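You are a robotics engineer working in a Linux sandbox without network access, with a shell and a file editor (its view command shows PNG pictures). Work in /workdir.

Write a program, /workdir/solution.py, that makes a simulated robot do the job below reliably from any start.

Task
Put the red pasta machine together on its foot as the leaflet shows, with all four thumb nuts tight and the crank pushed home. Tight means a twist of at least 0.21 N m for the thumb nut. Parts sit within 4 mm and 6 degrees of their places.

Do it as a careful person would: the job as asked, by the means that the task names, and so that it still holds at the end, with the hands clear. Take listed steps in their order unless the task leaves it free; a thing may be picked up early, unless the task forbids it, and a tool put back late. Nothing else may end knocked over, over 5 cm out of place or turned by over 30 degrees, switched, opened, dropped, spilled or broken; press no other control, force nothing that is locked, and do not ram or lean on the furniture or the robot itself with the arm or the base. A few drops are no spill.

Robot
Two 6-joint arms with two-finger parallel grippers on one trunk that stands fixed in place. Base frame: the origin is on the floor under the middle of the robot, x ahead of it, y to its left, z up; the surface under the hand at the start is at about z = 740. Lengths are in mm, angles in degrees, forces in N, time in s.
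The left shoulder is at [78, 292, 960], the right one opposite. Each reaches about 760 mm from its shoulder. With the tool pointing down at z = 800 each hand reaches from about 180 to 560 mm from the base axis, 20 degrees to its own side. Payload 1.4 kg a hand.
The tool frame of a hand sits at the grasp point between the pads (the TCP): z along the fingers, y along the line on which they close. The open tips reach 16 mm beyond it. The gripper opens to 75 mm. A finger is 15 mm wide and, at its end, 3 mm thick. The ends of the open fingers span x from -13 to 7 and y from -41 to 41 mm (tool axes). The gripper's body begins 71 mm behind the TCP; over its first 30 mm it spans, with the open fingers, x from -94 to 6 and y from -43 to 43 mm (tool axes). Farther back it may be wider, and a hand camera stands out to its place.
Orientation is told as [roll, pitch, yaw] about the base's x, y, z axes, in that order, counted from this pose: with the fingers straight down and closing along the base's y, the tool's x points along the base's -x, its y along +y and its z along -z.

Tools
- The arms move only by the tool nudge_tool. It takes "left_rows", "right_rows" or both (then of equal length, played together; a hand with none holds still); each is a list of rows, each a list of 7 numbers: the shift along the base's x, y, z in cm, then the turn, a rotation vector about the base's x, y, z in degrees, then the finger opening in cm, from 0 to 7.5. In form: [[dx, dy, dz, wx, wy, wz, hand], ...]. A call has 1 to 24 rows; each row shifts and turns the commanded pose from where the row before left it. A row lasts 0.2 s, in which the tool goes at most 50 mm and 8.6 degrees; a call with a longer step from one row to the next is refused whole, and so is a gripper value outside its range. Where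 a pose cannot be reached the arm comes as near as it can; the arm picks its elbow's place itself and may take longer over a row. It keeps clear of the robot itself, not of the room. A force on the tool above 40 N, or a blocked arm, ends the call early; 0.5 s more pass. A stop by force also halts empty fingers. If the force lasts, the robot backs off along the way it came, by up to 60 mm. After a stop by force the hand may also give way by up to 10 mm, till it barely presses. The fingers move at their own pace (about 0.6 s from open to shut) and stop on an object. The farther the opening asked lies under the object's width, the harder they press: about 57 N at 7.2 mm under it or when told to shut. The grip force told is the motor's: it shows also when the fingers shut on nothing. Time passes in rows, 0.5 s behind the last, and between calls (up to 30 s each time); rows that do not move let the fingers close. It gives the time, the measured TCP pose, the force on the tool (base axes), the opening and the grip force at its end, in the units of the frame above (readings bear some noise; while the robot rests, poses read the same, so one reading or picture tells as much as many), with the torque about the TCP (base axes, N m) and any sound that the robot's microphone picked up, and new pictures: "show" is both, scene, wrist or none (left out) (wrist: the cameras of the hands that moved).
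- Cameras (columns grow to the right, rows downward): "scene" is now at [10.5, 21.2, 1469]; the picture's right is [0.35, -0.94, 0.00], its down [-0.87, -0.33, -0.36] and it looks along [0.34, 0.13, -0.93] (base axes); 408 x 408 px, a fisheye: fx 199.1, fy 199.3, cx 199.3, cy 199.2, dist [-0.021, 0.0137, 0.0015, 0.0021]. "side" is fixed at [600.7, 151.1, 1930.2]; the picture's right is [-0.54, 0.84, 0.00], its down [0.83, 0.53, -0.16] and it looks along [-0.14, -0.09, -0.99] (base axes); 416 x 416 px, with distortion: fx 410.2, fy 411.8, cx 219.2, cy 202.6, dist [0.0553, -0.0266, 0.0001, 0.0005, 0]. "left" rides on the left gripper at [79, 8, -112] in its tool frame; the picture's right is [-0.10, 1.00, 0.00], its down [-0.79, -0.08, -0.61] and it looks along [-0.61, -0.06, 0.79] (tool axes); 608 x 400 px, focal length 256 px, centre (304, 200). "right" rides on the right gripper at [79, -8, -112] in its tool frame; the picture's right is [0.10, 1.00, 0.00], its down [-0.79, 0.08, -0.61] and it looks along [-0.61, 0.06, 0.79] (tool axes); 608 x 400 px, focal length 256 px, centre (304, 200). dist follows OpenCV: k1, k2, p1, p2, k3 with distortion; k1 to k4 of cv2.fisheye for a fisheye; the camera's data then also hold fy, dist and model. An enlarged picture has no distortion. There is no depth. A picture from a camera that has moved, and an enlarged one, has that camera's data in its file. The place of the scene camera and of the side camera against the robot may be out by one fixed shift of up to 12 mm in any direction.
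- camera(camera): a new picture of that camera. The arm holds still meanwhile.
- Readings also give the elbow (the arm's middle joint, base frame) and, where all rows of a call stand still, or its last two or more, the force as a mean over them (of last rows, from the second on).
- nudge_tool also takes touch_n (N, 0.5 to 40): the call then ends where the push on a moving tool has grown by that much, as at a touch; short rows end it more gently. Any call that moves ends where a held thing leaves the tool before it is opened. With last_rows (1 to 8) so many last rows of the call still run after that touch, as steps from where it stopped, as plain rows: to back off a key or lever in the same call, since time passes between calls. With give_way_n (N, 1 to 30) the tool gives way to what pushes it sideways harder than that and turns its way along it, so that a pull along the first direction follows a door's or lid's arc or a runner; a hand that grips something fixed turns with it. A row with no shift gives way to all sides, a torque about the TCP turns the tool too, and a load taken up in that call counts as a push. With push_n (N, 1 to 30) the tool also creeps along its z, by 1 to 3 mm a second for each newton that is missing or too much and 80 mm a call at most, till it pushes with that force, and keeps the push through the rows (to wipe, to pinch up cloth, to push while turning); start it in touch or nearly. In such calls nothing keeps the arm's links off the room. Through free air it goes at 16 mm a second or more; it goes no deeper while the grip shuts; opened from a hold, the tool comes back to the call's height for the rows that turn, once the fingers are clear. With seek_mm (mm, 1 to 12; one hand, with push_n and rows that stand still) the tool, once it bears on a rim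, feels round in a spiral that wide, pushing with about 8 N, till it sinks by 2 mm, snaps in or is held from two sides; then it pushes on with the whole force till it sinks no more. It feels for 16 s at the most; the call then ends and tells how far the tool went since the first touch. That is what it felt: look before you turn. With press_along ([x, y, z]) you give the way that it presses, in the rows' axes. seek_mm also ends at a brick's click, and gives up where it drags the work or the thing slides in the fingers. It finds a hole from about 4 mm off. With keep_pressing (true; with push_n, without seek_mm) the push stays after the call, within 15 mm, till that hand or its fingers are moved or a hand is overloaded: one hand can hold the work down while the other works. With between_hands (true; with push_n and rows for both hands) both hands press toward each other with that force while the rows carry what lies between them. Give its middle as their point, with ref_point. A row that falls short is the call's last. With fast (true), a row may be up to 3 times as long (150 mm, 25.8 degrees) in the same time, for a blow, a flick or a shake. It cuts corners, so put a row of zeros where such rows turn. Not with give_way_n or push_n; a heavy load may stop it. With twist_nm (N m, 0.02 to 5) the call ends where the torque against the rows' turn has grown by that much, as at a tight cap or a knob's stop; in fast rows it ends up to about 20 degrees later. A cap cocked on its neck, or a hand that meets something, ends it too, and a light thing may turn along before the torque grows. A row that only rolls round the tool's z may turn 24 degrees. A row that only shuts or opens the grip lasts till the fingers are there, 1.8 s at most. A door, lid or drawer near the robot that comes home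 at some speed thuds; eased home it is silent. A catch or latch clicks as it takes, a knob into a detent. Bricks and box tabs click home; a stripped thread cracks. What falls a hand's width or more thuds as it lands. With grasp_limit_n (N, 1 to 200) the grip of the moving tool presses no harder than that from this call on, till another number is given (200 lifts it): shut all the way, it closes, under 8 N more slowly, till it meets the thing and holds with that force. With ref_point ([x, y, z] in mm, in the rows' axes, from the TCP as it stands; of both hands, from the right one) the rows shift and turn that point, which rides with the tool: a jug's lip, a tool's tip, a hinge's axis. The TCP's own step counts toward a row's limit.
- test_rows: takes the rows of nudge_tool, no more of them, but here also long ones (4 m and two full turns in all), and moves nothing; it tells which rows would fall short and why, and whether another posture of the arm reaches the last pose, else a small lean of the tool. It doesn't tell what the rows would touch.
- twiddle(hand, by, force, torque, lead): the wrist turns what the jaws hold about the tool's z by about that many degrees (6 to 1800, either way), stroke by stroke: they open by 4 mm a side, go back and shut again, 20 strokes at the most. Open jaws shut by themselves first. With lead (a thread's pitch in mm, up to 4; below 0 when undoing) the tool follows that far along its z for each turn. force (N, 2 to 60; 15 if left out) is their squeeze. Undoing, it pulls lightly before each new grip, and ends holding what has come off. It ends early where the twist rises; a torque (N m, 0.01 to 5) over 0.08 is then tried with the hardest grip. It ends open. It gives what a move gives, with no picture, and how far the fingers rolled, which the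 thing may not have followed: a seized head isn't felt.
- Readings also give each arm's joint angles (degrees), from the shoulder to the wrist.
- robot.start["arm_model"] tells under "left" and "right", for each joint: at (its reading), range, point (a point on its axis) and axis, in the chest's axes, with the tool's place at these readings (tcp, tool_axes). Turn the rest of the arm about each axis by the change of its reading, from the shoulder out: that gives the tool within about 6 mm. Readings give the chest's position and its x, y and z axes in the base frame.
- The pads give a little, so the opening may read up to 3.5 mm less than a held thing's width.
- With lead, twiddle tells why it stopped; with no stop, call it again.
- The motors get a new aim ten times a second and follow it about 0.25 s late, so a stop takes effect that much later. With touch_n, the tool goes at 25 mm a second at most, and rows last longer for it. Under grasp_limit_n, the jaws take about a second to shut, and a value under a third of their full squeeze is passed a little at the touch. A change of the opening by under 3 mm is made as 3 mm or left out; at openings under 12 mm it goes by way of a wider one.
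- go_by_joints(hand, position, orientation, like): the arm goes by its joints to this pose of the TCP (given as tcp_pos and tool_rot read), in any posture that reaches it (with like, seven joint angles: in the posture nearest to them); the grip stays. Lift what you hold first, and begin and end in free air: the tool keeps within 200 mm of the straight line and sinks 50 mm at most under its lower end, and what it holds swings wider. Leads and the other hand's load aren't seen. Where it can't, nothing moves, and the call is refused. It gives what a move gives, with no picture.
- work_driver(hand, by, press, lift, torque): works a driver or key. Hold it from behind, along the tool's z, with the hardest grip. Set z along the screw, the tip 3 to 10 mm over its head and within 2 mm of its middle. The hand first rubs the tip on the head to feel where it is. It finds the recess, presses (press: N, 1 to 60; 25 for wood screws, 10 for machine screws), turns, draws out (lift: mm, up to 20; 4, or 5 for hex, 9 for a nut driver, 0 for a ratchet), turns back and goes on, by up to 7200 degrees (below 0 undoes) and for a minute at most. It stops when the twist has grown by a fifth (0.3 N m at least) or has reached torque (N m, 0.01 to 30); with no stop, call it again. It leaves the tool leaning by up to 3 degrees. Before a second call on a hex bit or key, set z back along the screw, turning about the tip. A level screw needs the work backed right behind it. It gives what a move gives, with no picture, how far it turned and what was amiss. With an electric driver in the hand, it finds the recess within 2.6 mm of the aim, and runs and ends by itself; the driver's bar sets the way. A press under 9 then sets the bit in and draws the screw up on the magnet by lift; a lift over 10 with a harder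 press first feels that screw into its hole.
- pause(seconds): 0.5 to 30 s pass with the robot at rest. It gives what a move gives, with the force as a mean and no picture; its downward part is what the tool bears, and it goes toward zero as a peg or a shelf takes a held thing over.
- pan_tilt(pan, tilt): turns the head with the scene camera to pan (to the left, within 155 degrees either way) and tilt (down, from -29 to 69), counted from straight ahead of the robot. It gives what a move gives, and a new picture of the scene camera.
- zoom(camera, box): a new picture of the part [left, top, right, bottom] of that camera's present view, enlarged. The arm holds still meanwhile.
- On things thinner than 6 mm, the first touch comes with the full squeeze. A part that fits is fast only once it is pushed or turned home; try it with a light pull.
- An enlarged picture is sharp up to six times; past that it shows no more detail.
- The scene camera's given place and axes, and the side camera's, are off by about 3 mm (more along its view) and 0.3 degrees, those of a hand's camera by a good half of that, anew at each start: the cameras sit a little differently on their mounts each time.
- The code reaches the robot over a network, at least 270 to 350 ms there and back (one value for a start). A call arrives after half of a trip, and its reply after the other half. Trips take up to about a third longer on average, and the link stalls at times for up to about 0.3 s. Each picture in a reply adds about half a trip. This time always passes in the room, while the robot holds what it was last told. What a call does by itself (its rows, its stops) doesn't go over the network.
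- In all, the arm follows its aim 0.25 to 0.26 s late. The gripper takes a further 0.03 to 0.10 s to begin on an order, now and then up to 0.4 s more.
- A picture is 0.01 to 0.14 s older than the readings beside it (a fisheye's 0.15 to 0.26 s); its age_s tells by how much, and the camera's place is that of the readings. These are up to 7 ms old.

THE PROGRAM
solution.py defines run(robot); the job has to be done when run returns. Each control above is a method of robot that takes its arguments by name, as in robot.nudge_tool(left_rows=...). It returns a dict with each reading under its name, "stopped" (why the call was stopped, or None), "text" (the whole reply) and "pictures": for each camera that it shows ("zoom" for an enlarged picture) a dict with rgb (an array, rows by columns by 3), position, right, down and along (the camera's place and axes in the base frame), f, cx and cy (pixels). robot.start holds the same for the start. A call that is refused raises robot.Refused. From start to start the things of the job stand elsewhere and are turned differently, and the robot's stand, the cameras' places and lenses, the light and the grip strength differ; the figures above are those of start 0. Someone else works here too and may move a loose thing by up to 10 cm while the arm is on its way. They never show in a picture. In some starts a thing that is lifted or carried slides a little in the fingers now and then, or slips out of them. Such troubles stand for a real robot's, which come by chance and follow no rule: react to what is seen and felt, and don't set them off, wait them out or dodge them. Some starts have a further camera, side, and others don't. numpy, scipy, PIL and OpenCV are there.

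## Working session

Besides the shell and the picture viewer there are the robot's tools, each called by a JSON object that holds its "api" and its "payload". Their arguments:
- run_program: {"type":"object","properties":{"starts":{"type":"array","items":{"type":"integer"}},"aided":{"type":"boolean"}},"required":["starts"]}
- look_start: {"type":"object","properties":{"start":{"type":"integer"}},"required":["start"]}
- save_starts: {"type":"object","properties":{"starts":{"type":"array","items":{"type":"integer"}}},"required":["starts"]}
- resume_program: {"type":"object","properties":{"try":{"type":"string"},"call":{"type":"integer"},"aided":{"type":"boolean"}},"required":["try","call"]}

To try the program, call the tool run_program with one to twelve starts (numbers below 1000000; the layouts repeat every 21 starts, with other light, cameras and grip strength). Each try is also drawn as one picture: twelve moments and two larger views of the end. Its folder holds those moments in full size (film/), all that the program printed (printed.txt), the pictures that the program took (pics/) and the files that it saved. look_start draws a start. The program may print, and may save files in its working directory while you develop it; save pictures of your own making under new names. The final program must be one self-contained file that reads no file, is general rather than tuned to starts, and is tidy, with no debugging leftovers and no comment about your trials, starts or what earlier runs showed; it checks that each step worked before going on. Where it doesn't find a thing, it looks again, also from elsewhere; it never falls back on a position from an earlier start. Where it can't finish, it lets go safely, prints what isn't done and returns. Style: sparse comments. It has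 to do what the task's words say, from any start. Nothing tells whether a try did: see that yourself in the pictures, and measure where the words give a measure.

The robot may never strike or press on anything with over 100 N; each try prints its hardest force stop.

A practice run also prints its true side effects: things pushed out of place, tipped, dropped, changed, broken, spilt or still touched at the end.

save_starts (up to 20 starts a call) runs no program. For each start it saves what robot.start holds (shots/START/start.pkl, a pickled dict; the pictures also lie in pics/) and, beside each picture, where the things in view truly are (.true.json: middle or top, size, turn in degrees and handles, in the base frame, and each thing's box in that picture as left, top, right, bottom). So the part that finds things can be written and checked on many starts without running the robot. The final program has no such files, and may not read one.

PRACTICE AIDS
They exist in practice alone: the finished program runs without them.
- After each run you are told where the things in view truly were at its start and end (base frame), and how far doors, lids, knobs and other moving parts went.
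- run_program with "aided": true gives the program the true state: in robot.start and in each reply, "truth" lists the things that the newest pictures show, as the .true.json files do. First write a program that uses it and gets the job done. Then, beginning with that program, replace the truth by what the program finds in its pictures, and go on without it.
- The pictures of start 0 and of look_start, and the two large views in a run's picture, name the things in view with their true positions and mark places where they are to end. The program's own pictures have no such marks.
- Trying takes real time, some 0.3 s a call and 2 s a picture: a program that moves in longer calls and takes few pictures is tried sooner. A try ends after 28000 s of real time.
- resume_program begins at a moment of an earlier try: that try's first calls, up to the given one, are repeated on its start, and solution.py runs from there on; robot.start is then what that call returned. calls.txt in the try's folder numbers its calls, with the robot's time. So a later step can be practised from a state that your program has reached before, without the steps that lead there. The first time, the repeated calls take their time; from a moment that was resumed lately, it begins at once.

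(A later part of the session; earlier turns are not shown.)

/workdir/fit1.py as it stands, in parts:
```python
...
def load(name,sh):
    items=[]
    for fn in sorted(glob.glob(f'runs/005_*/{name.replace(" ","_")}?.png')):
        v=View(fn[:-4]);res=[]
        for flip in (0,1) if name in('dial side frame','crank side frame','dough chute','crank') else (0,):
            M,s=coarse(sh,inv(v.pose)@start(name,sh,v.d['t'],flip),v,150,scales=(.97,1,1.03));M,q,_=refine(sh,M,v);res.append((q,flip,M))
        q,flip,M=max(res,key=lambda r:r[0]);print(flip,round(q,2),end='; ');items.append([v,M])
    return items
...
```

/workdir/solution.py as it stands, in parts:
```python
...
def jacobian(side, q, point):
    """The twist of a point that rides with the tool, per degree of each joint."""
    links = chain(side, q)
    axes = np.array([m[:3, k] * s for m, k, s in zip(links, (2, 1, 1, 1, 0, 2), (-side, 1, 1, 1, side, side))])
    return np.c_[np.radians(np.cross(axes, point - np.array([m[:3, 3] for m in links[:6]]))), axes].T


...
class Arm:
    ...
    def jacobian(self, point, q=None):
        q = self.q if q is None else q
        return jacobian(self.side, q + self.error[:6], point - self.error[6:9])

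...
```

{"api": "run_program", "payload": {"starts": [19,3,1,4]}}

```text
start 19: the program ran to its end; ended at 155 s after 113 calls; force stops 13, the hardest at 64 N; side effects: none; picture: runs/009_start19/film.png
truly, at the start (base frame, mm): dial side frame middle [373.0, 163.0, 771.0], turned 99.0 degrees; crank side frame middle [577.0, -412.0, 771.0], turned 161.0 degrees; dough chute middle [356.0, 46.0, 758.0], turned -178.0 degrees; scraper middle [675.0, -238.0, 747.0], turned 24.0 degrees; steel roller middle [321.0, -322.0, 760.0], turned -88.0 degrees; yoke middle [544.0, 190.0, 760.0], turned -102.0 degrees; scraper middle [457.0, -318.0, 755.0], turned -88.0 degrees; steel roller middle [373.0, -320.0, 760.0], turned -88.0 degrees; yoke middle [513.0, 318.0, 760.0], turned -101.0 degrees; brass bearing middle [474.0, 92.0, 755.0], turned 86.0 degrees; brass bearing middle [563.0, 432.0, 755.0], turned -150.0 degrees; brass bearing middle [481.0, 256.0, 755.0], turned -137.0 degrees; brass bearing middle [463.0, 365.0, 755.0], turned 77.0 degrees; hopper middle [343.0, 305.0, 758.0], turned 85.0 degrees; crank middle [421.0, -533.0, 750.0], turned -86.0 degrees; thumb nut middle [342.0, -460.0, 748.0], turned -96.0 degrees
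truly, at the end (base frame, mm): dial side frame middle [373.0, 163.0, 771.0], turned 99.0 degrees; crank side frame middle [577.0, -412.0, 771.0], turned 161.0 degrees; dough chute middle [356.0, 46.0, 758.0], turned -178.0 degrees; scraper middle [675.0, -238.0, 747.0], turned 24.0 degrees; steel roller middle [321.0, -322.0, 760.0], turned -88.0 degrees; yoke middle [544.0, 190.0, 760.0], turned -102.0 degrees; scraper middle [457.0, -318.0, 755.0], turned -88.0 degrees; steel roller middle [373.0, -320.0, 760.0], turned -88.0 degrees; yoke middle [513.0, 318.0, 760.0], turned -101.0 degrees; brass bearing middle [474.0, 92.0, 755.0], turned 86.0 degrees; brass bearing middle [563.0, 432.0, 755.0], turned -150.0 degrees; brass bearing middle [481.0, 256.0, 755.0], turned -137.0 degrees; brass bearing middle [463.0, 365.0, 755.0], turned 77.0 degrees; hopper middle [343.0, 305.0, 758.0], turned 85.0 degrees; crank middle [421.0, -533.0, 750.0], turned -86.0 degrees; thumb nut middle [342.0, -460.0, 748.0], turned -96.0 degrees

start 3: the program ran to its end; ended at 64 s after 33 calls; force stops 0; side effects: none; picture: runs/009_start3/film.png
truly, at the start (base frame, mm): dial side frame middle [543.0, 158.0, 771.0], turned 131.0 degrees; crank side frame middle [755.0, -211.0, 771.0], turned 85.0 degrees; dough chute middle [344.0, 31.0, 758.0], turned -124.0 degrees; scraper middle [349.0, -119.0, 747.0], turned 16.0 degrees; steel roller middle [331.0, -258.0, 760.0], turned -90.0 degrees; yoke middle [343.0, 313.0, 760.0], turned 5.0 degrees; scraper middle [488.0, -494.0, 747.0], turned 9.0 degrees; steel roller middle [384.0, -257.0, 760.0], turned -90.0 degrees; yoke middle [511.0, 283.0, 760.0], turned 158.0 degrees; brass bearing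 middle [311.0, 432.0, 755.0], turned -37.0 degrees; brass bearing middle [716.0, 472.0, 755.0], turned -127.0 degrees; brass bearing middle [498.0, 527.0, 755.0], turned -49.0 degrees; brass bearing middle [534.0, 458.0, 755.0], turned -87.0 degrees; hopper middle [425.0, 281.0, 758.0], turned -90.0 degrees; crank middle [435.0, -418.0, 750.0], turned -86.0 degrees; thumb nut middle [647.0, -50.0, 748.0], turned 56.0 degrees
truly, at the end (base frame, mm): dial side frame middle [543.0, 158.0, 771.0], turned 131.0 degrees; crank side frame middle [755.0, -211.0, 771.0], turned 85.0 degrees; dough chute middle [344.0, 31.0, 758.0], turned -124.0 degrees; scraper middle [349.0, -119.0, 747.0], turned 16.0 degrees; steel roller middle [331.0, -258.0, 760.0], turned -90.0 degrees; yoke middle [343.0, 313.0, 760.0], turned 5.0 degrees; scraper middle [488.0, -494.0, 747.0], turned 9.0 degrees; steel roller middle [384.0, -257.0, 760.0], turned -90.0 degrees; yoke middle [511.0, 283.0, 760.0], turned 158.0 degrees; brass bearing middle [311.0, 432.0, 755.0], turned -37.0 degrees; brass bearing middle [716.0, 472.0, 755.0], turned -127.0 degrees; brass bearing middle [498.0, 527.0, 755.0], turned -49.0 degrees; brass bearing middle [534.0, 458.0, 755.0], turned -87.0 degrees; hopper middle [425.0, 281.0, 758.0], turned -90.0 degrees; crank middle [435.0, -418.0, 750.0], turned -86.0 degrees; thumb nut middle [647.0, -50.0, 748.0], turned 56.0 degrees

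start 1: the program ran to its end; ended at 26 s after 19 calls; force stops 0; side effects: none; picture: runs/009_start1/film.png
truly, at the start (base frame, mm): dial side frame middle [535.0, 146.0, 771.0], turned 53.0 degrees; crank side frame middle [673.0, -126.0, 771.0], turned 91.0 degrees; dough chute middle [353.0, 65.0, 758.0], turned -5.0 degrees; scraper middle [420.0, -238.0, 755.0], turned -97.0 degrees; steel roller middle [300.0, -356.0, 758.0], turned 89.0 degrees; yoke middle [529.0, 265.0, 760.0], turned 98.0 degrees; scraper middle [490.0, -287.0, 753.0], turned -62.0 degrees; steel roller middle [373.0, -232.0, 760.0], turned -97.0 degrees; yoke middle [552.0, 345.0, 760.0], turned -66.0 degrees; brass bearing middle [375.0, 414.0, 755.0], turned -71.0 degrees; brass bearing middle [530.0, 468.0, 755.0], turned -51.0 degrees; brass bearing middle [315.0, 162.0, 755.0], turned -176.0 degrees; brass bearing middle [470.0, 420.0, 755.0], turned -119.0 degrees; hopper middle [373.0, 273.0, 758.0], turned -87.0 degrees; crank middle [431.0, -453.0, 750.0], turned -95.0 degrees; thumb nut middle [542.0, -163.0, 748.0], turned 79.0 degrees
truly, at the end (base frame, mm): dial side frame middle [535.0, 146.0, 771.0], turned 53.0 degrees; crank side frame middle [673.0, -126.0, 771.0], turned 91.0 degrees; dough chute middle [353.0, 65.0, 758.0], turned -5.0 degrees; scraper middle [420.0, -238.0, 755.0], turned -97.0 degrees; steel roller middle [300.0, -356.0, 758.0], turned 89.0 degrees; yoke middle [529.0, 265.0, 760.0], turned 98.0 degrees; scraper middle [490.0, -287.0, 753.0], turned -62.0 degrees; steel roller middle [373.0, -232.0, 760.0], turned -97.0 degrees; yoke middle [552.0, 345.0, 760.0], turned -66.0 degrees; brass bearing middle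 [375.0, 414.0, 755.0], turned -71.0 degrees; brass bearing middle [530.0, 468.0, 755.0], turned -51.0 degrees; brass bearing middle [315.0, 162.0, 755.0], turned -176.0 degrees; brass bearing middle [470.0, 420.0, 755.0], turned -119.0 degrees; hopper middle [373.0, 273.0, 758.0], turned -87.0 degrees; crank middle [431.0, -453.0, 750.0], turned -95.0 degrees; thumb nut middle [542.0, -163.0, 748.0], turned 79.0 degrees

start 4: the program ran to its end; ended at 27 s after 19 calls; force stops 0; side effects: none; picture: runs/009_start4/film.png
truly, at the start (base frame, mm): dial side frame middle [459.0, 165.0, 771.0], turned -177.0 degrees; crank side frame middle [563.0, -275.0, 771.0], turned -98.0 degrees; dough chute middle [349.0, 84.0, 758.0], turned 70.0 degrees; scraper middle [588.0, -173.0, 747.0], turned -29.0 degrees; steel roller middle [281.0, -128.0, 752.0], turned 92.0 degrees; yoke middle [465.0, 520.0, 760.0], turned 101.0 degrees; scraper middle [566.0, -415.0, 747.0], turned 6.0 degrees; steel roller middle [388.0, -250.0, 760.0], turned -90.0 degrees; yoke middle [561.0, 145.0, 760.0], turned 73.0 degrees; brass bearing middle [608.0, 325.0, 755.0], turned -67.0 degrees; brass bearing middle [479.0, 434.0, 755.0], turned -173.0 degrees; brass bearing middle [498.0, 265.0, 755.0], turned -33.0 degrees; brass bearing middle [531.0, 404.0, 755.0], turned 25.0 degrees; hopper middle [367.0, 366.0, 758.0], turned -83.0 degrees; crank middle [366.0, -426.0, 750.0], turned -77.0 degrees; thumb nut middle [571.0, -352.0, 748.0], turned 6.0 degrees
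truly, at the end (base frame, mm): dial side frame middle [459.0, 165.0, 771.0], turned -177.0 degrees; crank side frame middle [563.0, -275.0, 771.0], turned -98.0 degrees; dough chute middle [349.0, 84.0, 758.0], turned 70.0 degrees; scraper middle [588.0, -173.0, 747.0], turned -29.0 degrees; steel roller middle [281.0, -128.0, 752.0], turned 92.0 degrees; yoke middle [465.0, 520.0, 760.0], turned 101.0 degrees; scraper middle [566.0, -415.0, 747.0], turned 6.0 degrees; steel roller middle [388.0, -250.0, 760.0], turned -90.0 degrees; yoke middle [561.0, 145.0, 760.0], turned 73.0 degrees; brass bearing middle [608.0, 325.0, 755.0], turned -67.0 degrees; brass bearing middle [479.0, 434.0, 755.0], turned -173.0 degrees; brass bearing middle [498.0, 265.0, 755.0], turned -33.0 degrees; brass bearing middle [531.0, 404.0, 755.0], turned 25.0 degrees; hopper middle [367.0, 366.0, 758.0], turned -83.0 degrees; crank middle [366.0, -426.0, 750.0], turned -77.0 degrees; thumb nut middle [571.0, -352.0, 748.0], turned 6.0 degrees
```

```bash
cd /workdir; export OMP_NUM_THREADS=1 OPENBLAS_NUM_THREADS=1; tail -32 runs/009_start19/log.txt | cut -c1-330 | head -16; cd /tmp; python3 - <<'E'
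exec(open('/workdir/solution.py').read())
np.set_printoptions(precision=1)
for p,aim,q,t,F,M,st in pickle.load(open('/workdir/runs/009_start19/press.pkl','rb')):
    tau=np.degrees(jacobian(-1,q,t).T@np.r_[F/1000,np.radians(M)])
    print(p.astype(int),t,'lag',aim-q,'F',F,'tau',tau.round(2).tolist(),(st or '')[:30])
E
```

```text
left miss [-0.21, 0.67, -0.22, -0.27, 1.13, -0.48] mm [ 2.9  5.3 -1.2] bias [-0.02, -0.16, -0.24, -0.02, -0.24, 0.05] band+ [0.01, -0.11, -0.02, 0.01, -0.09, -0.02] None
right miss [0.14, -0.34, 0.29, -0.05, 0.32, 0.31] mm [-0.9 -0.6 -0.4] bias [-0.04, -0.02, -0.37, 0.01, -0.08, -0.08] band+ [0.01, -0.03, -0.03, -0.01, -0.03, 0.03] None
right miss [0.01, -0.44, 0.85, 0.25, 0.19, -0.93] mm [-2.1 -1.  -5.1] bias [-0.04, 0.1, -0.59, -0.05, -0.08, 0.15] band+ [0.01, 0.01, 0.06, 0.02, -0.03, -0.06] None
[ 46.6 155.1] [351.8 276.5]
left miss [0.07, 0.18, -0.33, -0.35, -0.13, 0.9] mm [ 2.8 -0.9  1.4] bias [-0.04, -0.21, -0.16, 0.07, -0.2, -0.17] band+ [0.02, -0.09, 0.01, 0.04, -0.11, -0.11] None
right miss [0.6, 0.3, -0.64, -0.46, 0.01, 0.74] mm [4.4 2.  2.7] bias [-0.19, 0.02, -0.43, 0.07, -0.08, -0.03] band+ [0.08, -0.02, 0.12, 0.07, -0.03, -0.14] None
right miss [-0.01, -0.5, 0.75, 0.16, -0.8, -0.01] mm [-4.9 -0.2 -1.1] bias [-0.19, 0.15, -0.61, 0.03, 0.12, -0.03] band+ [0.08, 0.03, 0.05, 0.08, -0.11, -0.14] None
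right miss [0.07, -0.09, -0.04, 0.33, 0.06, 0.16] mm [-0.9 -0.1  0.4] bias [-0.19, 0.17, -0.6, -0.06, 0.1, -0.03] band+ [0.08, 0.04, 0.05, 0.11, -0.12, -0.14] None
time_s: 148.0
left_tcp_pos: [253.5, 325.7, 1049.7]
left_tool_rot: [-0.5, -22.3, 8.8]
left_contact_force: [0.6, 0.0, 0.2]
left_wrist_torque: [0.02, 0.02, 0.01]
left_gripper_width: 74.9
left_grip_force: 0.2
left_joint angles: [-7.9, -24.9, 0.0, 107.9, 74.7, 89.8, 0.8]
[ 340 -140  780] [ 338.9 -139.8  785.1] lag [-0.1  0.9  0.3 -1.5  0.  -0.2] F [-0.7 -0.3  1.9] tau [0.01, -0.39, -0.04, 0.15, 0.01, 0.02] 
[ 340 -140  775] [ 339.3 -139.7  781. ] lag [-0.1  1.1  0.4 -1.7  0.  -0.2] F [-1.3  0.   1.7] tau [0.2, -0.21, 0.22, 0.3, -0.11, 0.04] 
[ 340 -140  770] [ 340.6 -138.9  777.5] lag [-0.1  1.2  0.8 -2.   0.  -0.2] F [ 0.2 -0.5  0.1] tau [-0.17, 0.05, 0.08, 0.08, 0.05, -0.01] 
[ 340 -140  765] [ 342.7 -137.4  773.1] lag [-0.1  1.1  1.  -1.8  0.  -0.2] F [-0.4 -0.5  1.1] tau [-0.08, -0.17, 0.09, 0.16, 0.06, -0.02] 
[ 340 -140  760] [ 343.  -136.7  768.1] lag [-0.2  1.1  1.  -1.7 -0.  -0.3] F [-0.1  0.2  1.9] tau [0.05, -0.52, -0.33, -0.02, -0.02, 0.03] 
[ 340 -140  755] [ 343.4 -136.8  764.1] lag [-0.2  1.3  1.  -1.8  0.  -0.2] F [0.  0.1 0.9] tau [0.02, -0.23, -0.15, 0.01, -0.05, 0.03] 
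[ 340 -140  750] [ 341.1 -138.   758.9] lag [-0.2  1.6  0.6 -2.   0.  -0.3] F [-0.3  0.4  7.3] tau [0.19, -2.08, -1.27, -0.16, -0.13, 0.01] 
[ 340 -140  745] [ 341.1 -138.2  758.4] lag [-0.1  2.5  0.7 -3.   0.  -0.2] F [-1.9 -0.9 12. ] tau [0.07, -3.08, -1.26, 0.15, -0.06, -0.0] 
[ 340 -140  740] [ 340.9 -138.   758. ] lag [-0.2  3.5  0.8 -4.   0.  -0.3] F [-3.3 -1.5 18.5] tau [0.11, -4.69, -1.79, 0.3, -0.07, 0.02] 
[ 340 -140  735] [ 341.1 -138.3  757.5] lag [-0.1  4.4  0.8 -5.1  0.  -0.2] F [-6.3 -2.3 23.3] tau [0.39, -5.54, -1.37, 0.83, -0.18, 0.02] 
[ 340 -140  730] [ 341.3 -138.5  756.9] lag [-0.1  5.3  1.  -6.2  0.  -0.3] F [-9.  -5.1 30. ] tau [0.06, -6.83, -1.01, 1.45, -0.01, -0.04] 
[ 340 -140  725] [ 339.4 -139.1  753.8] lag [-0.2  5.8  1.  -7.2  0.  -0.2] F [-9.4 -5.5 33.1] tau [-0.03, -7.62, -1.25, 1.48, 0.02, 0.0] 
[ 340 -140  720] [ 339.4 -139.3  753.4] lag [-0.1  6.8  1.1 -8.4 -0.  -0.3] F [-11.2  -5.3  37.1] tau [0.32, -8.44, -1.26, 1.76, -0.15, 0.04] 
[ 340 -140  715] [ 341.5 -137.9  758.8] lag [ -0.2   8.9   1.3 -10.   -0.1  -0.3] F [-1.7 -0.4  5.5] tau [0.14, -1.3, -0.3, 0.21, -0.05, 0.03] stopped in row 2 (right hand):
[ 340 -140  710] [ 341.6 -137.8  758.9] lag [ -0.2  10.    1.3 -11.1  -0.1  -0.2] F [-1.2 -1.   4.6] tau [-0.08, -1.07, -0.19, 0.21, 0.05, -0.02] stopped in row 2 (right hand):
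[ 340 -140  705] [ 341.7 -137.8  758.9] lag [ -0.2  11.1   1.2 -12.2  -0.1  -0.2] F [-1.5 -0.8  5.4] tau [-0.01, -1.26, -0.26, 0.23, 0.01, 0.03] stopped in row 3 (right hand):
[ 340 -140  700] [ 341.7 -137.8  758.8] lag [ -0.2  12.1   1.2 -13.4  -0.1  -0.2] F [-1.2 -0.7  4.6] tau [0.01, -1.07, -0.22, 0.21, -0.0, -0.01] stopped in row 3 (right hand):
[ 340 -140  695] [ 341.9 -138.   758.5] lag [ -0.1  13.    1.7 -15.2  -0.1  -0.1] F [-0.5 -0.2  4.6] tau [0.02, -1.19, -0.55, 0.05, 0.01, -0.0] stopped in row 3 (right hand):
[ 340 -140  690] [ 341.6 -137.4  758.9] lag [ -0.2  14.2   1.6 -16.3   0.1  -0.1] F [-2.1 -0.8  4.2] tau [0.11, -0.82, 0.18, 0.39, -0.07, 0.03] stopped in row 3 (right hand):
[ 340 -140  695] [ 341.9 -137.7  758.8] lag [ -0.1  13.    1.9 -15.4   0.1  -0.1] F [-1.6 -0.9  3.9] tau [-0.0, -0.83, 0.05, 0.29, -0.01, 0.01] stopped in row 3 (right hand):
[ 340 -140  700] [ 341.8 -137.6  758.9] lag [ -0.2  11.8   2.  -14.4   0.1  -0.1] F [-0.6 -1.   4.7] tau [-0.2, -1.22, -0.46, 0.07, 0.11, -0.01] stopped in row 3 (right hand):
[ 340 -140  705] [ 341.9 -137.8  758.8] lag [ -0.1  10.7   2.  -13.3   0.1  -0. ] F [-1.5 -0.9  4.5] tau [-0.02, -1.01, -0.09, 0.26, 0.04, -0.0] stopped in row 3 (right hand):
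[ 340 -140  710] [ 341.9 -137.8  758.9] lag [ -0.1   9.6   2.1 -12.3   0.1  -0. ] F [-0.1 -0.4  4.5] tau [-0.1, -1.25, -0.68, -0.04, 0.06, -0.02] stopped in row 2 (right hand):
[ 340 -140  715] [ 341.6 -137.4  758.6] lag [ -0.2   8.4   2.1 -11.2   0.1  -0. ] F [-1.7 -1.3  4.9] tau [-0.06, -1.1, -0.04, 0.29, 0.06, -0.05] stopped in row 2 (right hand):
[ 340 -140  720] [ 341.9 -137.9  758.6] lag [ -0.1   7.3   2.1 -10.1   0.1  -0. ] F [-1.6 -0.7  5.4] tau [0.05, -1.3, -0.28, 0.21, -0.01, 0.01] stopped in row 2 (right hand):
[ 340 -140  725] [ 340.  -138.3  754.1] lag [-0.2  5.4  2.  -8.5  0.1 -0. ] F [-6.8 -3.8 33.8] tau [0.04, -8.36, -2.61, 0.94, 0.02, -0.01] 
[ 340 -140  730] [ 341.5 -137.7  756.9] lag [-0.2  4.8  2.  -7.6 -0.  -0.1] F [-7.6 -4.1 32.3] tau [0.14, -7.82, -2.1, 1.13, -0.07, -0.04] 
[ 340 -140  735] [ 341.8 -138.2  757.2] lag [-0.1  3.9  1.9 -6.4 -0.  -0.1] F [-4.3 -2.4 28.2] tau [0.05, -7.33, -2.96, 0.38, -0.01, -0.03] 
[ 340 -140  725] [ 340.2 -139.4  753.6] lag [-0.1  5.4  1.9 -8.4 -0.  -0.1] F [-6.9 -3.2 35.6] tau [0.24, -8.88, -2.96, 0.88, -0.09, -0.01] 
[ 337 -135  725] [ 339.3 -137.6  753.6] lag [ 0.5  5.3  2.  -8.5  0.2  0.6] F [-7.3 -5.2 35.9] tau [-0.22, -8.77, -2.49, 1.14, 0.13, -0.09] 
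[ 335 -131  725] [ 338.9 -136.8  753.5] lag [ 0.8  5.3  2.  -8.5 -0.3  1.3] F [-6.7 -6.5 36.1] tau [-0.7, -8.73, -2.38, 1.24, 0.38, -0.12] 
[ 332 -127  725] [ 338.6 -135.6  753.6] lag [ 0.9  5.3  2.  -8.4 -1.4  1.7] F [-7.2 -6.6 36.2] tau [-0.55, -8.71, -2.23, 1.3, 0.42, -0.23] 
[ 330 -122  725] [ 338.  -135.   753.6] lag [ 1.1  5.3  1.9 -8.3 -2.4  2.2] F [-6.2 -7.6 35.5] tau [-0.98, -8.54, -2.21, 1.27, 0.78, -0.34] 
[ 327 -118  725] [ 337.8 -134.2  753.6] lag [ 1.3  5.3  1.9 -8.3 -3.3  2.6] F [-6.1 -6.5 35.1] tau [-0.65, -8.55, -2.4, 1.15, 0.7, -0.36] 
[ 325 -114  725] [ 337.4 -133.5  753.6] lag [ 1.4  5.3  1.7 -8.1 -4.4  3. ] F [-5.5 -7.7 34.5] tau [-1.11, -8.33, -2.2, 1.2, 1.09, -0.44] 
[ 322 -109  725] [ 336.9 -132.5  753.9] lag [ 1.4  5.3  1.7 -8.2 -5.6  3.4] F [-5.4 -7.  34.4] tau [-0.93, -8.39, -2.37, 1.12, 1.15, -0.46] 
[ 320 -105  725] [ 336.6 -131.9  753.9] lag [ 1.6  5.2  1.5 -8.  -6.6  3.8] F [-5.4 -8.3 33.6] tau [-1.27, -8.05, -1.92, 1.27, 1.41, -0.55] 
[ 322 -109  725] [ 336.8 -132.4  753.7] lag [ 0.7  5.1  1.7 -8.1 -7.1  2.8] F [-7.1 -7.5 34.3] tau [-0.86, -8.01, -1.58, 1.52, 1.21, -0.41] 
[ 325 -114  725] [ 337.2 -133.7  753.9] lag [ 0.1  5.2  1.7 -8.2 -7.3  2. ] F [-7.7 -4.9 35.2] tau [-0.09, -8.5, -2.22, 1.23, 0.86, -0.28] 
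[ 327 -118  725] [ 338.  -134.8  753.9] lag [-0.1  5.2  1.8 -8.2 -6.5  1.4] F [-7.1 -4.5 36.5] tau [-0.07, -9.03, -2.78, 1.02, 0.76, -0.26] 
[ 330 -122  725] [ 338.6 -135.6  753.7] lag [-0.1  5.2  2.  -8.4 -5.3  0.9] F [-9.1 -5.8 38.6] tau [-0.15, -9.22, -2.16, 1.48, 0.65, -0.18] 
[ 332 -127  725] [ 340.7 -135.7  758.9] lag [-0.2  6.2  2.2 -9.1 -4.4  0.6] F [-1.5 -1.   7.9] tau [-0.03, -2.04, -0.72, 0.14, 0.09, -0.02] stopped in row 2 (right hand):
[ 335 -131  725] [ 339.3 -136.8  754.1] lag [-0.6  5.3  2.  -8.4 -3.6 -0.1] F [-7.7 -3.8 36.5] tau [0.17, -9.0, -2.74, 1.05, 0.27, -0.07] 
[ 337 -135  725] [ 339.5 -137.8  753.5] lag [-0.6  5.3  2.  -8.4 -2.4 -0.6] F [-7.8 -3.  37.5] tau [0.42, -9.35, -3.04, 0.96, 0.01, -0.01] 
[ 340 -140  725] [ 339.8 -138.9  753.4] lag [-0.6  5.3  1.9 -8.3 -1.  -0.9] F [-8.1 -3.8 36.6] tau [0.2, -8.91, -2.55, 1.16, 0.02, 0.02] 
```

```bash
cd /workdir; ls; ls src runs; wc -l src/*.py
```

```text
base0.py
base1.py
dev0.py
e7.py
e9.py
err.pkl
err1.py
err2.py
err3.py
err3f.py
err4.py
fit0.py
fit1.py
fit2.py
fit3.py
fit4.py
footfit.pkl
footfit2.pkl
fr1.py
fr2.py
fr3.py
g1.py
g2.py
kin.py
kin0.py
models0.py
mont.py
pics
runs
shots
solution.py
src
start0
truth.py
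v
runs:
003_start20
004_start0
004_start1
004_start2
004_start3
004_start4
004_start5
005_start19
005_start20
006_start12
006_start18
006_start3
006_start6
007_start19
007_start3
007_start6
008_start19
008_start3
008_start6
009_start1
009_start19
009_start3
009_start4

src:
a_math.py
b_shapes.py
c_parts.py
d_arm.py
   95 src/a_math.py
   91 src/b_shapes.py
   99 src/c_parts.py
  231 src/d_arm.py
  516 total
```

```bash
cd /workdir; cat src/a_math.py src/b_shapes.py
```

```text
"""Puts the red pasta machine together as the leaflet shows (mm, degrees, N)."""
import itertools

import cv2
import numpy as np
from scipy.spatial import ConvexHull
from scipy.spatial.transform import Rotation

cv2.setNumThreads(1)
norm = np.linalg.norm
EYE = np.eye(3)
UP = np.array([0.0, 0.0, 1.0])
TABLE_Z = 740.0


# ---------------------------------------------------------------- poses

def rot(vector):
    return cv2.Rodrigues(np.radians(np.asarray(vector, float)))[0]


def rotvec(matrix):
    return np.degrees(Rotation.from_matrix(matrix[:3, :3]).as_rotvec())


def rx(a):
    return rot((a, 0, 0))


def ry(a):
    return rot((0, a, 0))


def rz(a):
    return rot((0, 0, a))


def pose(turn=EYE, place=(0, 0, 0)):
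    m = np.eye(4)
    m[:3, :3], m[:3, 3] = turn, place
    return m


def inv(m):
    return pose(m[:3, :3].T, -m[:3, :3].T @ m[:3, 3])


def apply(m, points):
    return np.asarray(points, float) @ m[:3, :3].T + m[:3, 3]


def shifted(m, by):
    return pose(m[:3, :3], m[:3, 3] + by)


def nudged(m, twist, about=None):
    """m shifted by twist[:3] and turned by twist[3:] about a point (its own origin if none is given)."""
    about = m[:3, 3] if about is None else about
    turn = rot(twist[3:])
    return pose(turn @ m[:3, :3], about + turn @ (m[:3, 3] - about) + twist[:3])


def offset(a, b):
    """The twist that takes pose b to pose a."""
    return np.r_[a[:3, 3] - b[:3, 3], rotvec(a[:3, :3] @ b[:3, :3].T)]


def skew(v):
    return np.array([[0, -v[2], v[1]], [v[2], 0, -v[0]], [-v[1], v[0], 0]])


def lever(arm):
    """Maps a twist about a point to the same motion told at the end of arm."""
    m = np.eye(6)
    m[:3, 3:] = -np.radians(skew(arm))
    return m


def spread(turn, *sigmas):
    """Covariance of a twist from sigmas along the columns of turn."""
    m = np.kron(np.eye(2), turn[:3, :3])
    return m @ np.diag(np.square(sigmas)) @ m.T


def unit(v):
    return v / (norm(v, axis=-1, keepdims=True) + 1e-12)


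def yaw_of(m):
    return np.degrees(np.arctan2(m[1, 0] - m[0, 1], m[0, 0] + m[1, 1]))


def angle(a, b):
    return np.degrees(np.arccos(np.clip(np.dot(unit(a), unit(b)), -1, 1)))


# ---------------------------------------------------------------- shapes

GREEN, RED, BRASS, BLUE, BLACK, WOOD, BROWN, PALE, STEEL, ANY = range(10)


class Piece:
    """A convex solid of one material."""

    def __init__(self, points, material):
        hull = ConvexHull(np.asarray(points, float))
        _, first, face = np.unique(hull.equations.round(4) + 0.0, axis=0, return_index=True, return_inverse=True)
        self.normals, self.levels = hull.equations[first, :3], -hull.equations[first, 3]
        self.corners, self.material = hull.points[hull.vertices], material
        self.low, self.high = self.corners.min(0), self.corners.max(0)
        self.edges = [(*hull.points[np.delete(hull.simplices[i], k)], self.normals[face[i]], self.normals[face[j]])
                      for i, near in enumerate(hull.neighbors) for k, j in enumerate(near)
                      if i < j and face[i] != face[j]]

    def distance(self, points):
        return (points @ self.normals.T - self.levels).max(-1)


def box(x, y, z, material):
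    return Piece(list(itertools.product(x, y, z)), material)


def prism(outline, span, axis, material):
    return Piece([np.insert(np.array(p, float), axis, s) for p in outline for s in span], material)


def ring(centre, radius, axis, sides=20):
    a = (np.arange(sides) + 0.5) * 2 * np.pi / sides
    return np.insert(radius * np.c_[np.cos(a), np.sin(a)], axis, 0, 1) + centre


def lathe(centre, profile, axis, material, sides=20):
    return Piece(np.vstack([ring(centre + EYE[axis] * at, r, axis, sides) for at, r in profile]), material)


def loop(points, normal, closed=True):
    """A line drawn on a face: the rim of a hole, a pocket or a slot."""
    points = np.asarray(points, float)
    ends = zip(points, np.roll(points, -1, 0)) if closed else zip(points, points[1:])
    return [(a, b, np.array(normal, float), np.array(normal, float)) for a, b in ends]


class Shape:
    """Convex pieces with points sampled along their outer edges."""

    def __init__(self, pieces, lines=(), step=2.5):
        self.pieces = pieces
        corners = np.vstack([p.corners for p in pieces])
        self.low, self.high = corners.min(0), corners.max(0)
        self.middle, self.radius = (self.low + self.high) / 2, norm(self.high - self.low) / 2
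        self.corners = corners
        rows = []
        for drawn, edges in [(0, p.edges) for p in pieces] + [(1, lines)]:
            for a, b, n1, n2 in edges:
                n = int(np.ceil(norm(b - a) / step))
                rows += [np.r_[a + (b - a) * (i + 0.5) / n, unit(b - a), n1, n2, drawn, norm(b - a) / n]
                         for i in range(n)]
        rows = np.array(rows)
        at, tangent, n1, drawn = rows[:, :3], rows[:, 3:6], rows[:, 6:9], rows[:, 12] > 0
        around = np.radians(np.arange(16) * 22.5 + 11.25)[:, None, None]
        probes = at + 0.15 * (n1 * np.cos(around) + np.cross(tangent, n1) * np.sin(around))
        filled = (self.distance(probes) < 0).sum(0)
        self.crease = drawn | (filled > 8) | (np.sum(n1 * rows[:, 9:12], 1) < 0.85)
        keep = drawn | (filled < 15) & ((filled != 8) | ~self.crease)
        rows, self.crease = rows[keep], self.crease[keep]
        self.at, self.tangent, self.n1, self.n2 = (rows[:, i:i + 3] for i in (0, 3, 6, 9))
        self.length = rows[:, 13]

    def distance(self, points):
        return np.min([p.distance(points) for p in self.pieces], 0)

    def cast(self, origin, rays):
        """How far each ray runs till it meets the shape, and the material there."""
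        depth, material = np.full(len(rays), np.inf), np.full(len(rays), ANY)
        rays = np.where(np.abs(rays) < 1e-9, 1e-9, rays)
        for p in self.pieces:
            a, b = (p.low - origin) / rays, (p.high - origin) / rays
            near = np.flatnonzero(np.minimum(a, b).max(1).clip(0) <= np.maximum(a, b).min(1))
            if len(near):
                slope = rays[near] @ p.normals.T
                t = (p.levels - p.normals @ origin) / np.where(np.abs(slope) < 1e-12, 1e-12, slope)
                enter, leave = np.where(slope < 0, t, 0).max(1), np.where(slope >= 0, t, np.inf).min(1)
                hit = (enter < leave) & (enter < depth[near])
                depth[near[hit]], material[near[hit]] = enter[hit], p.material
        return depth, material
```

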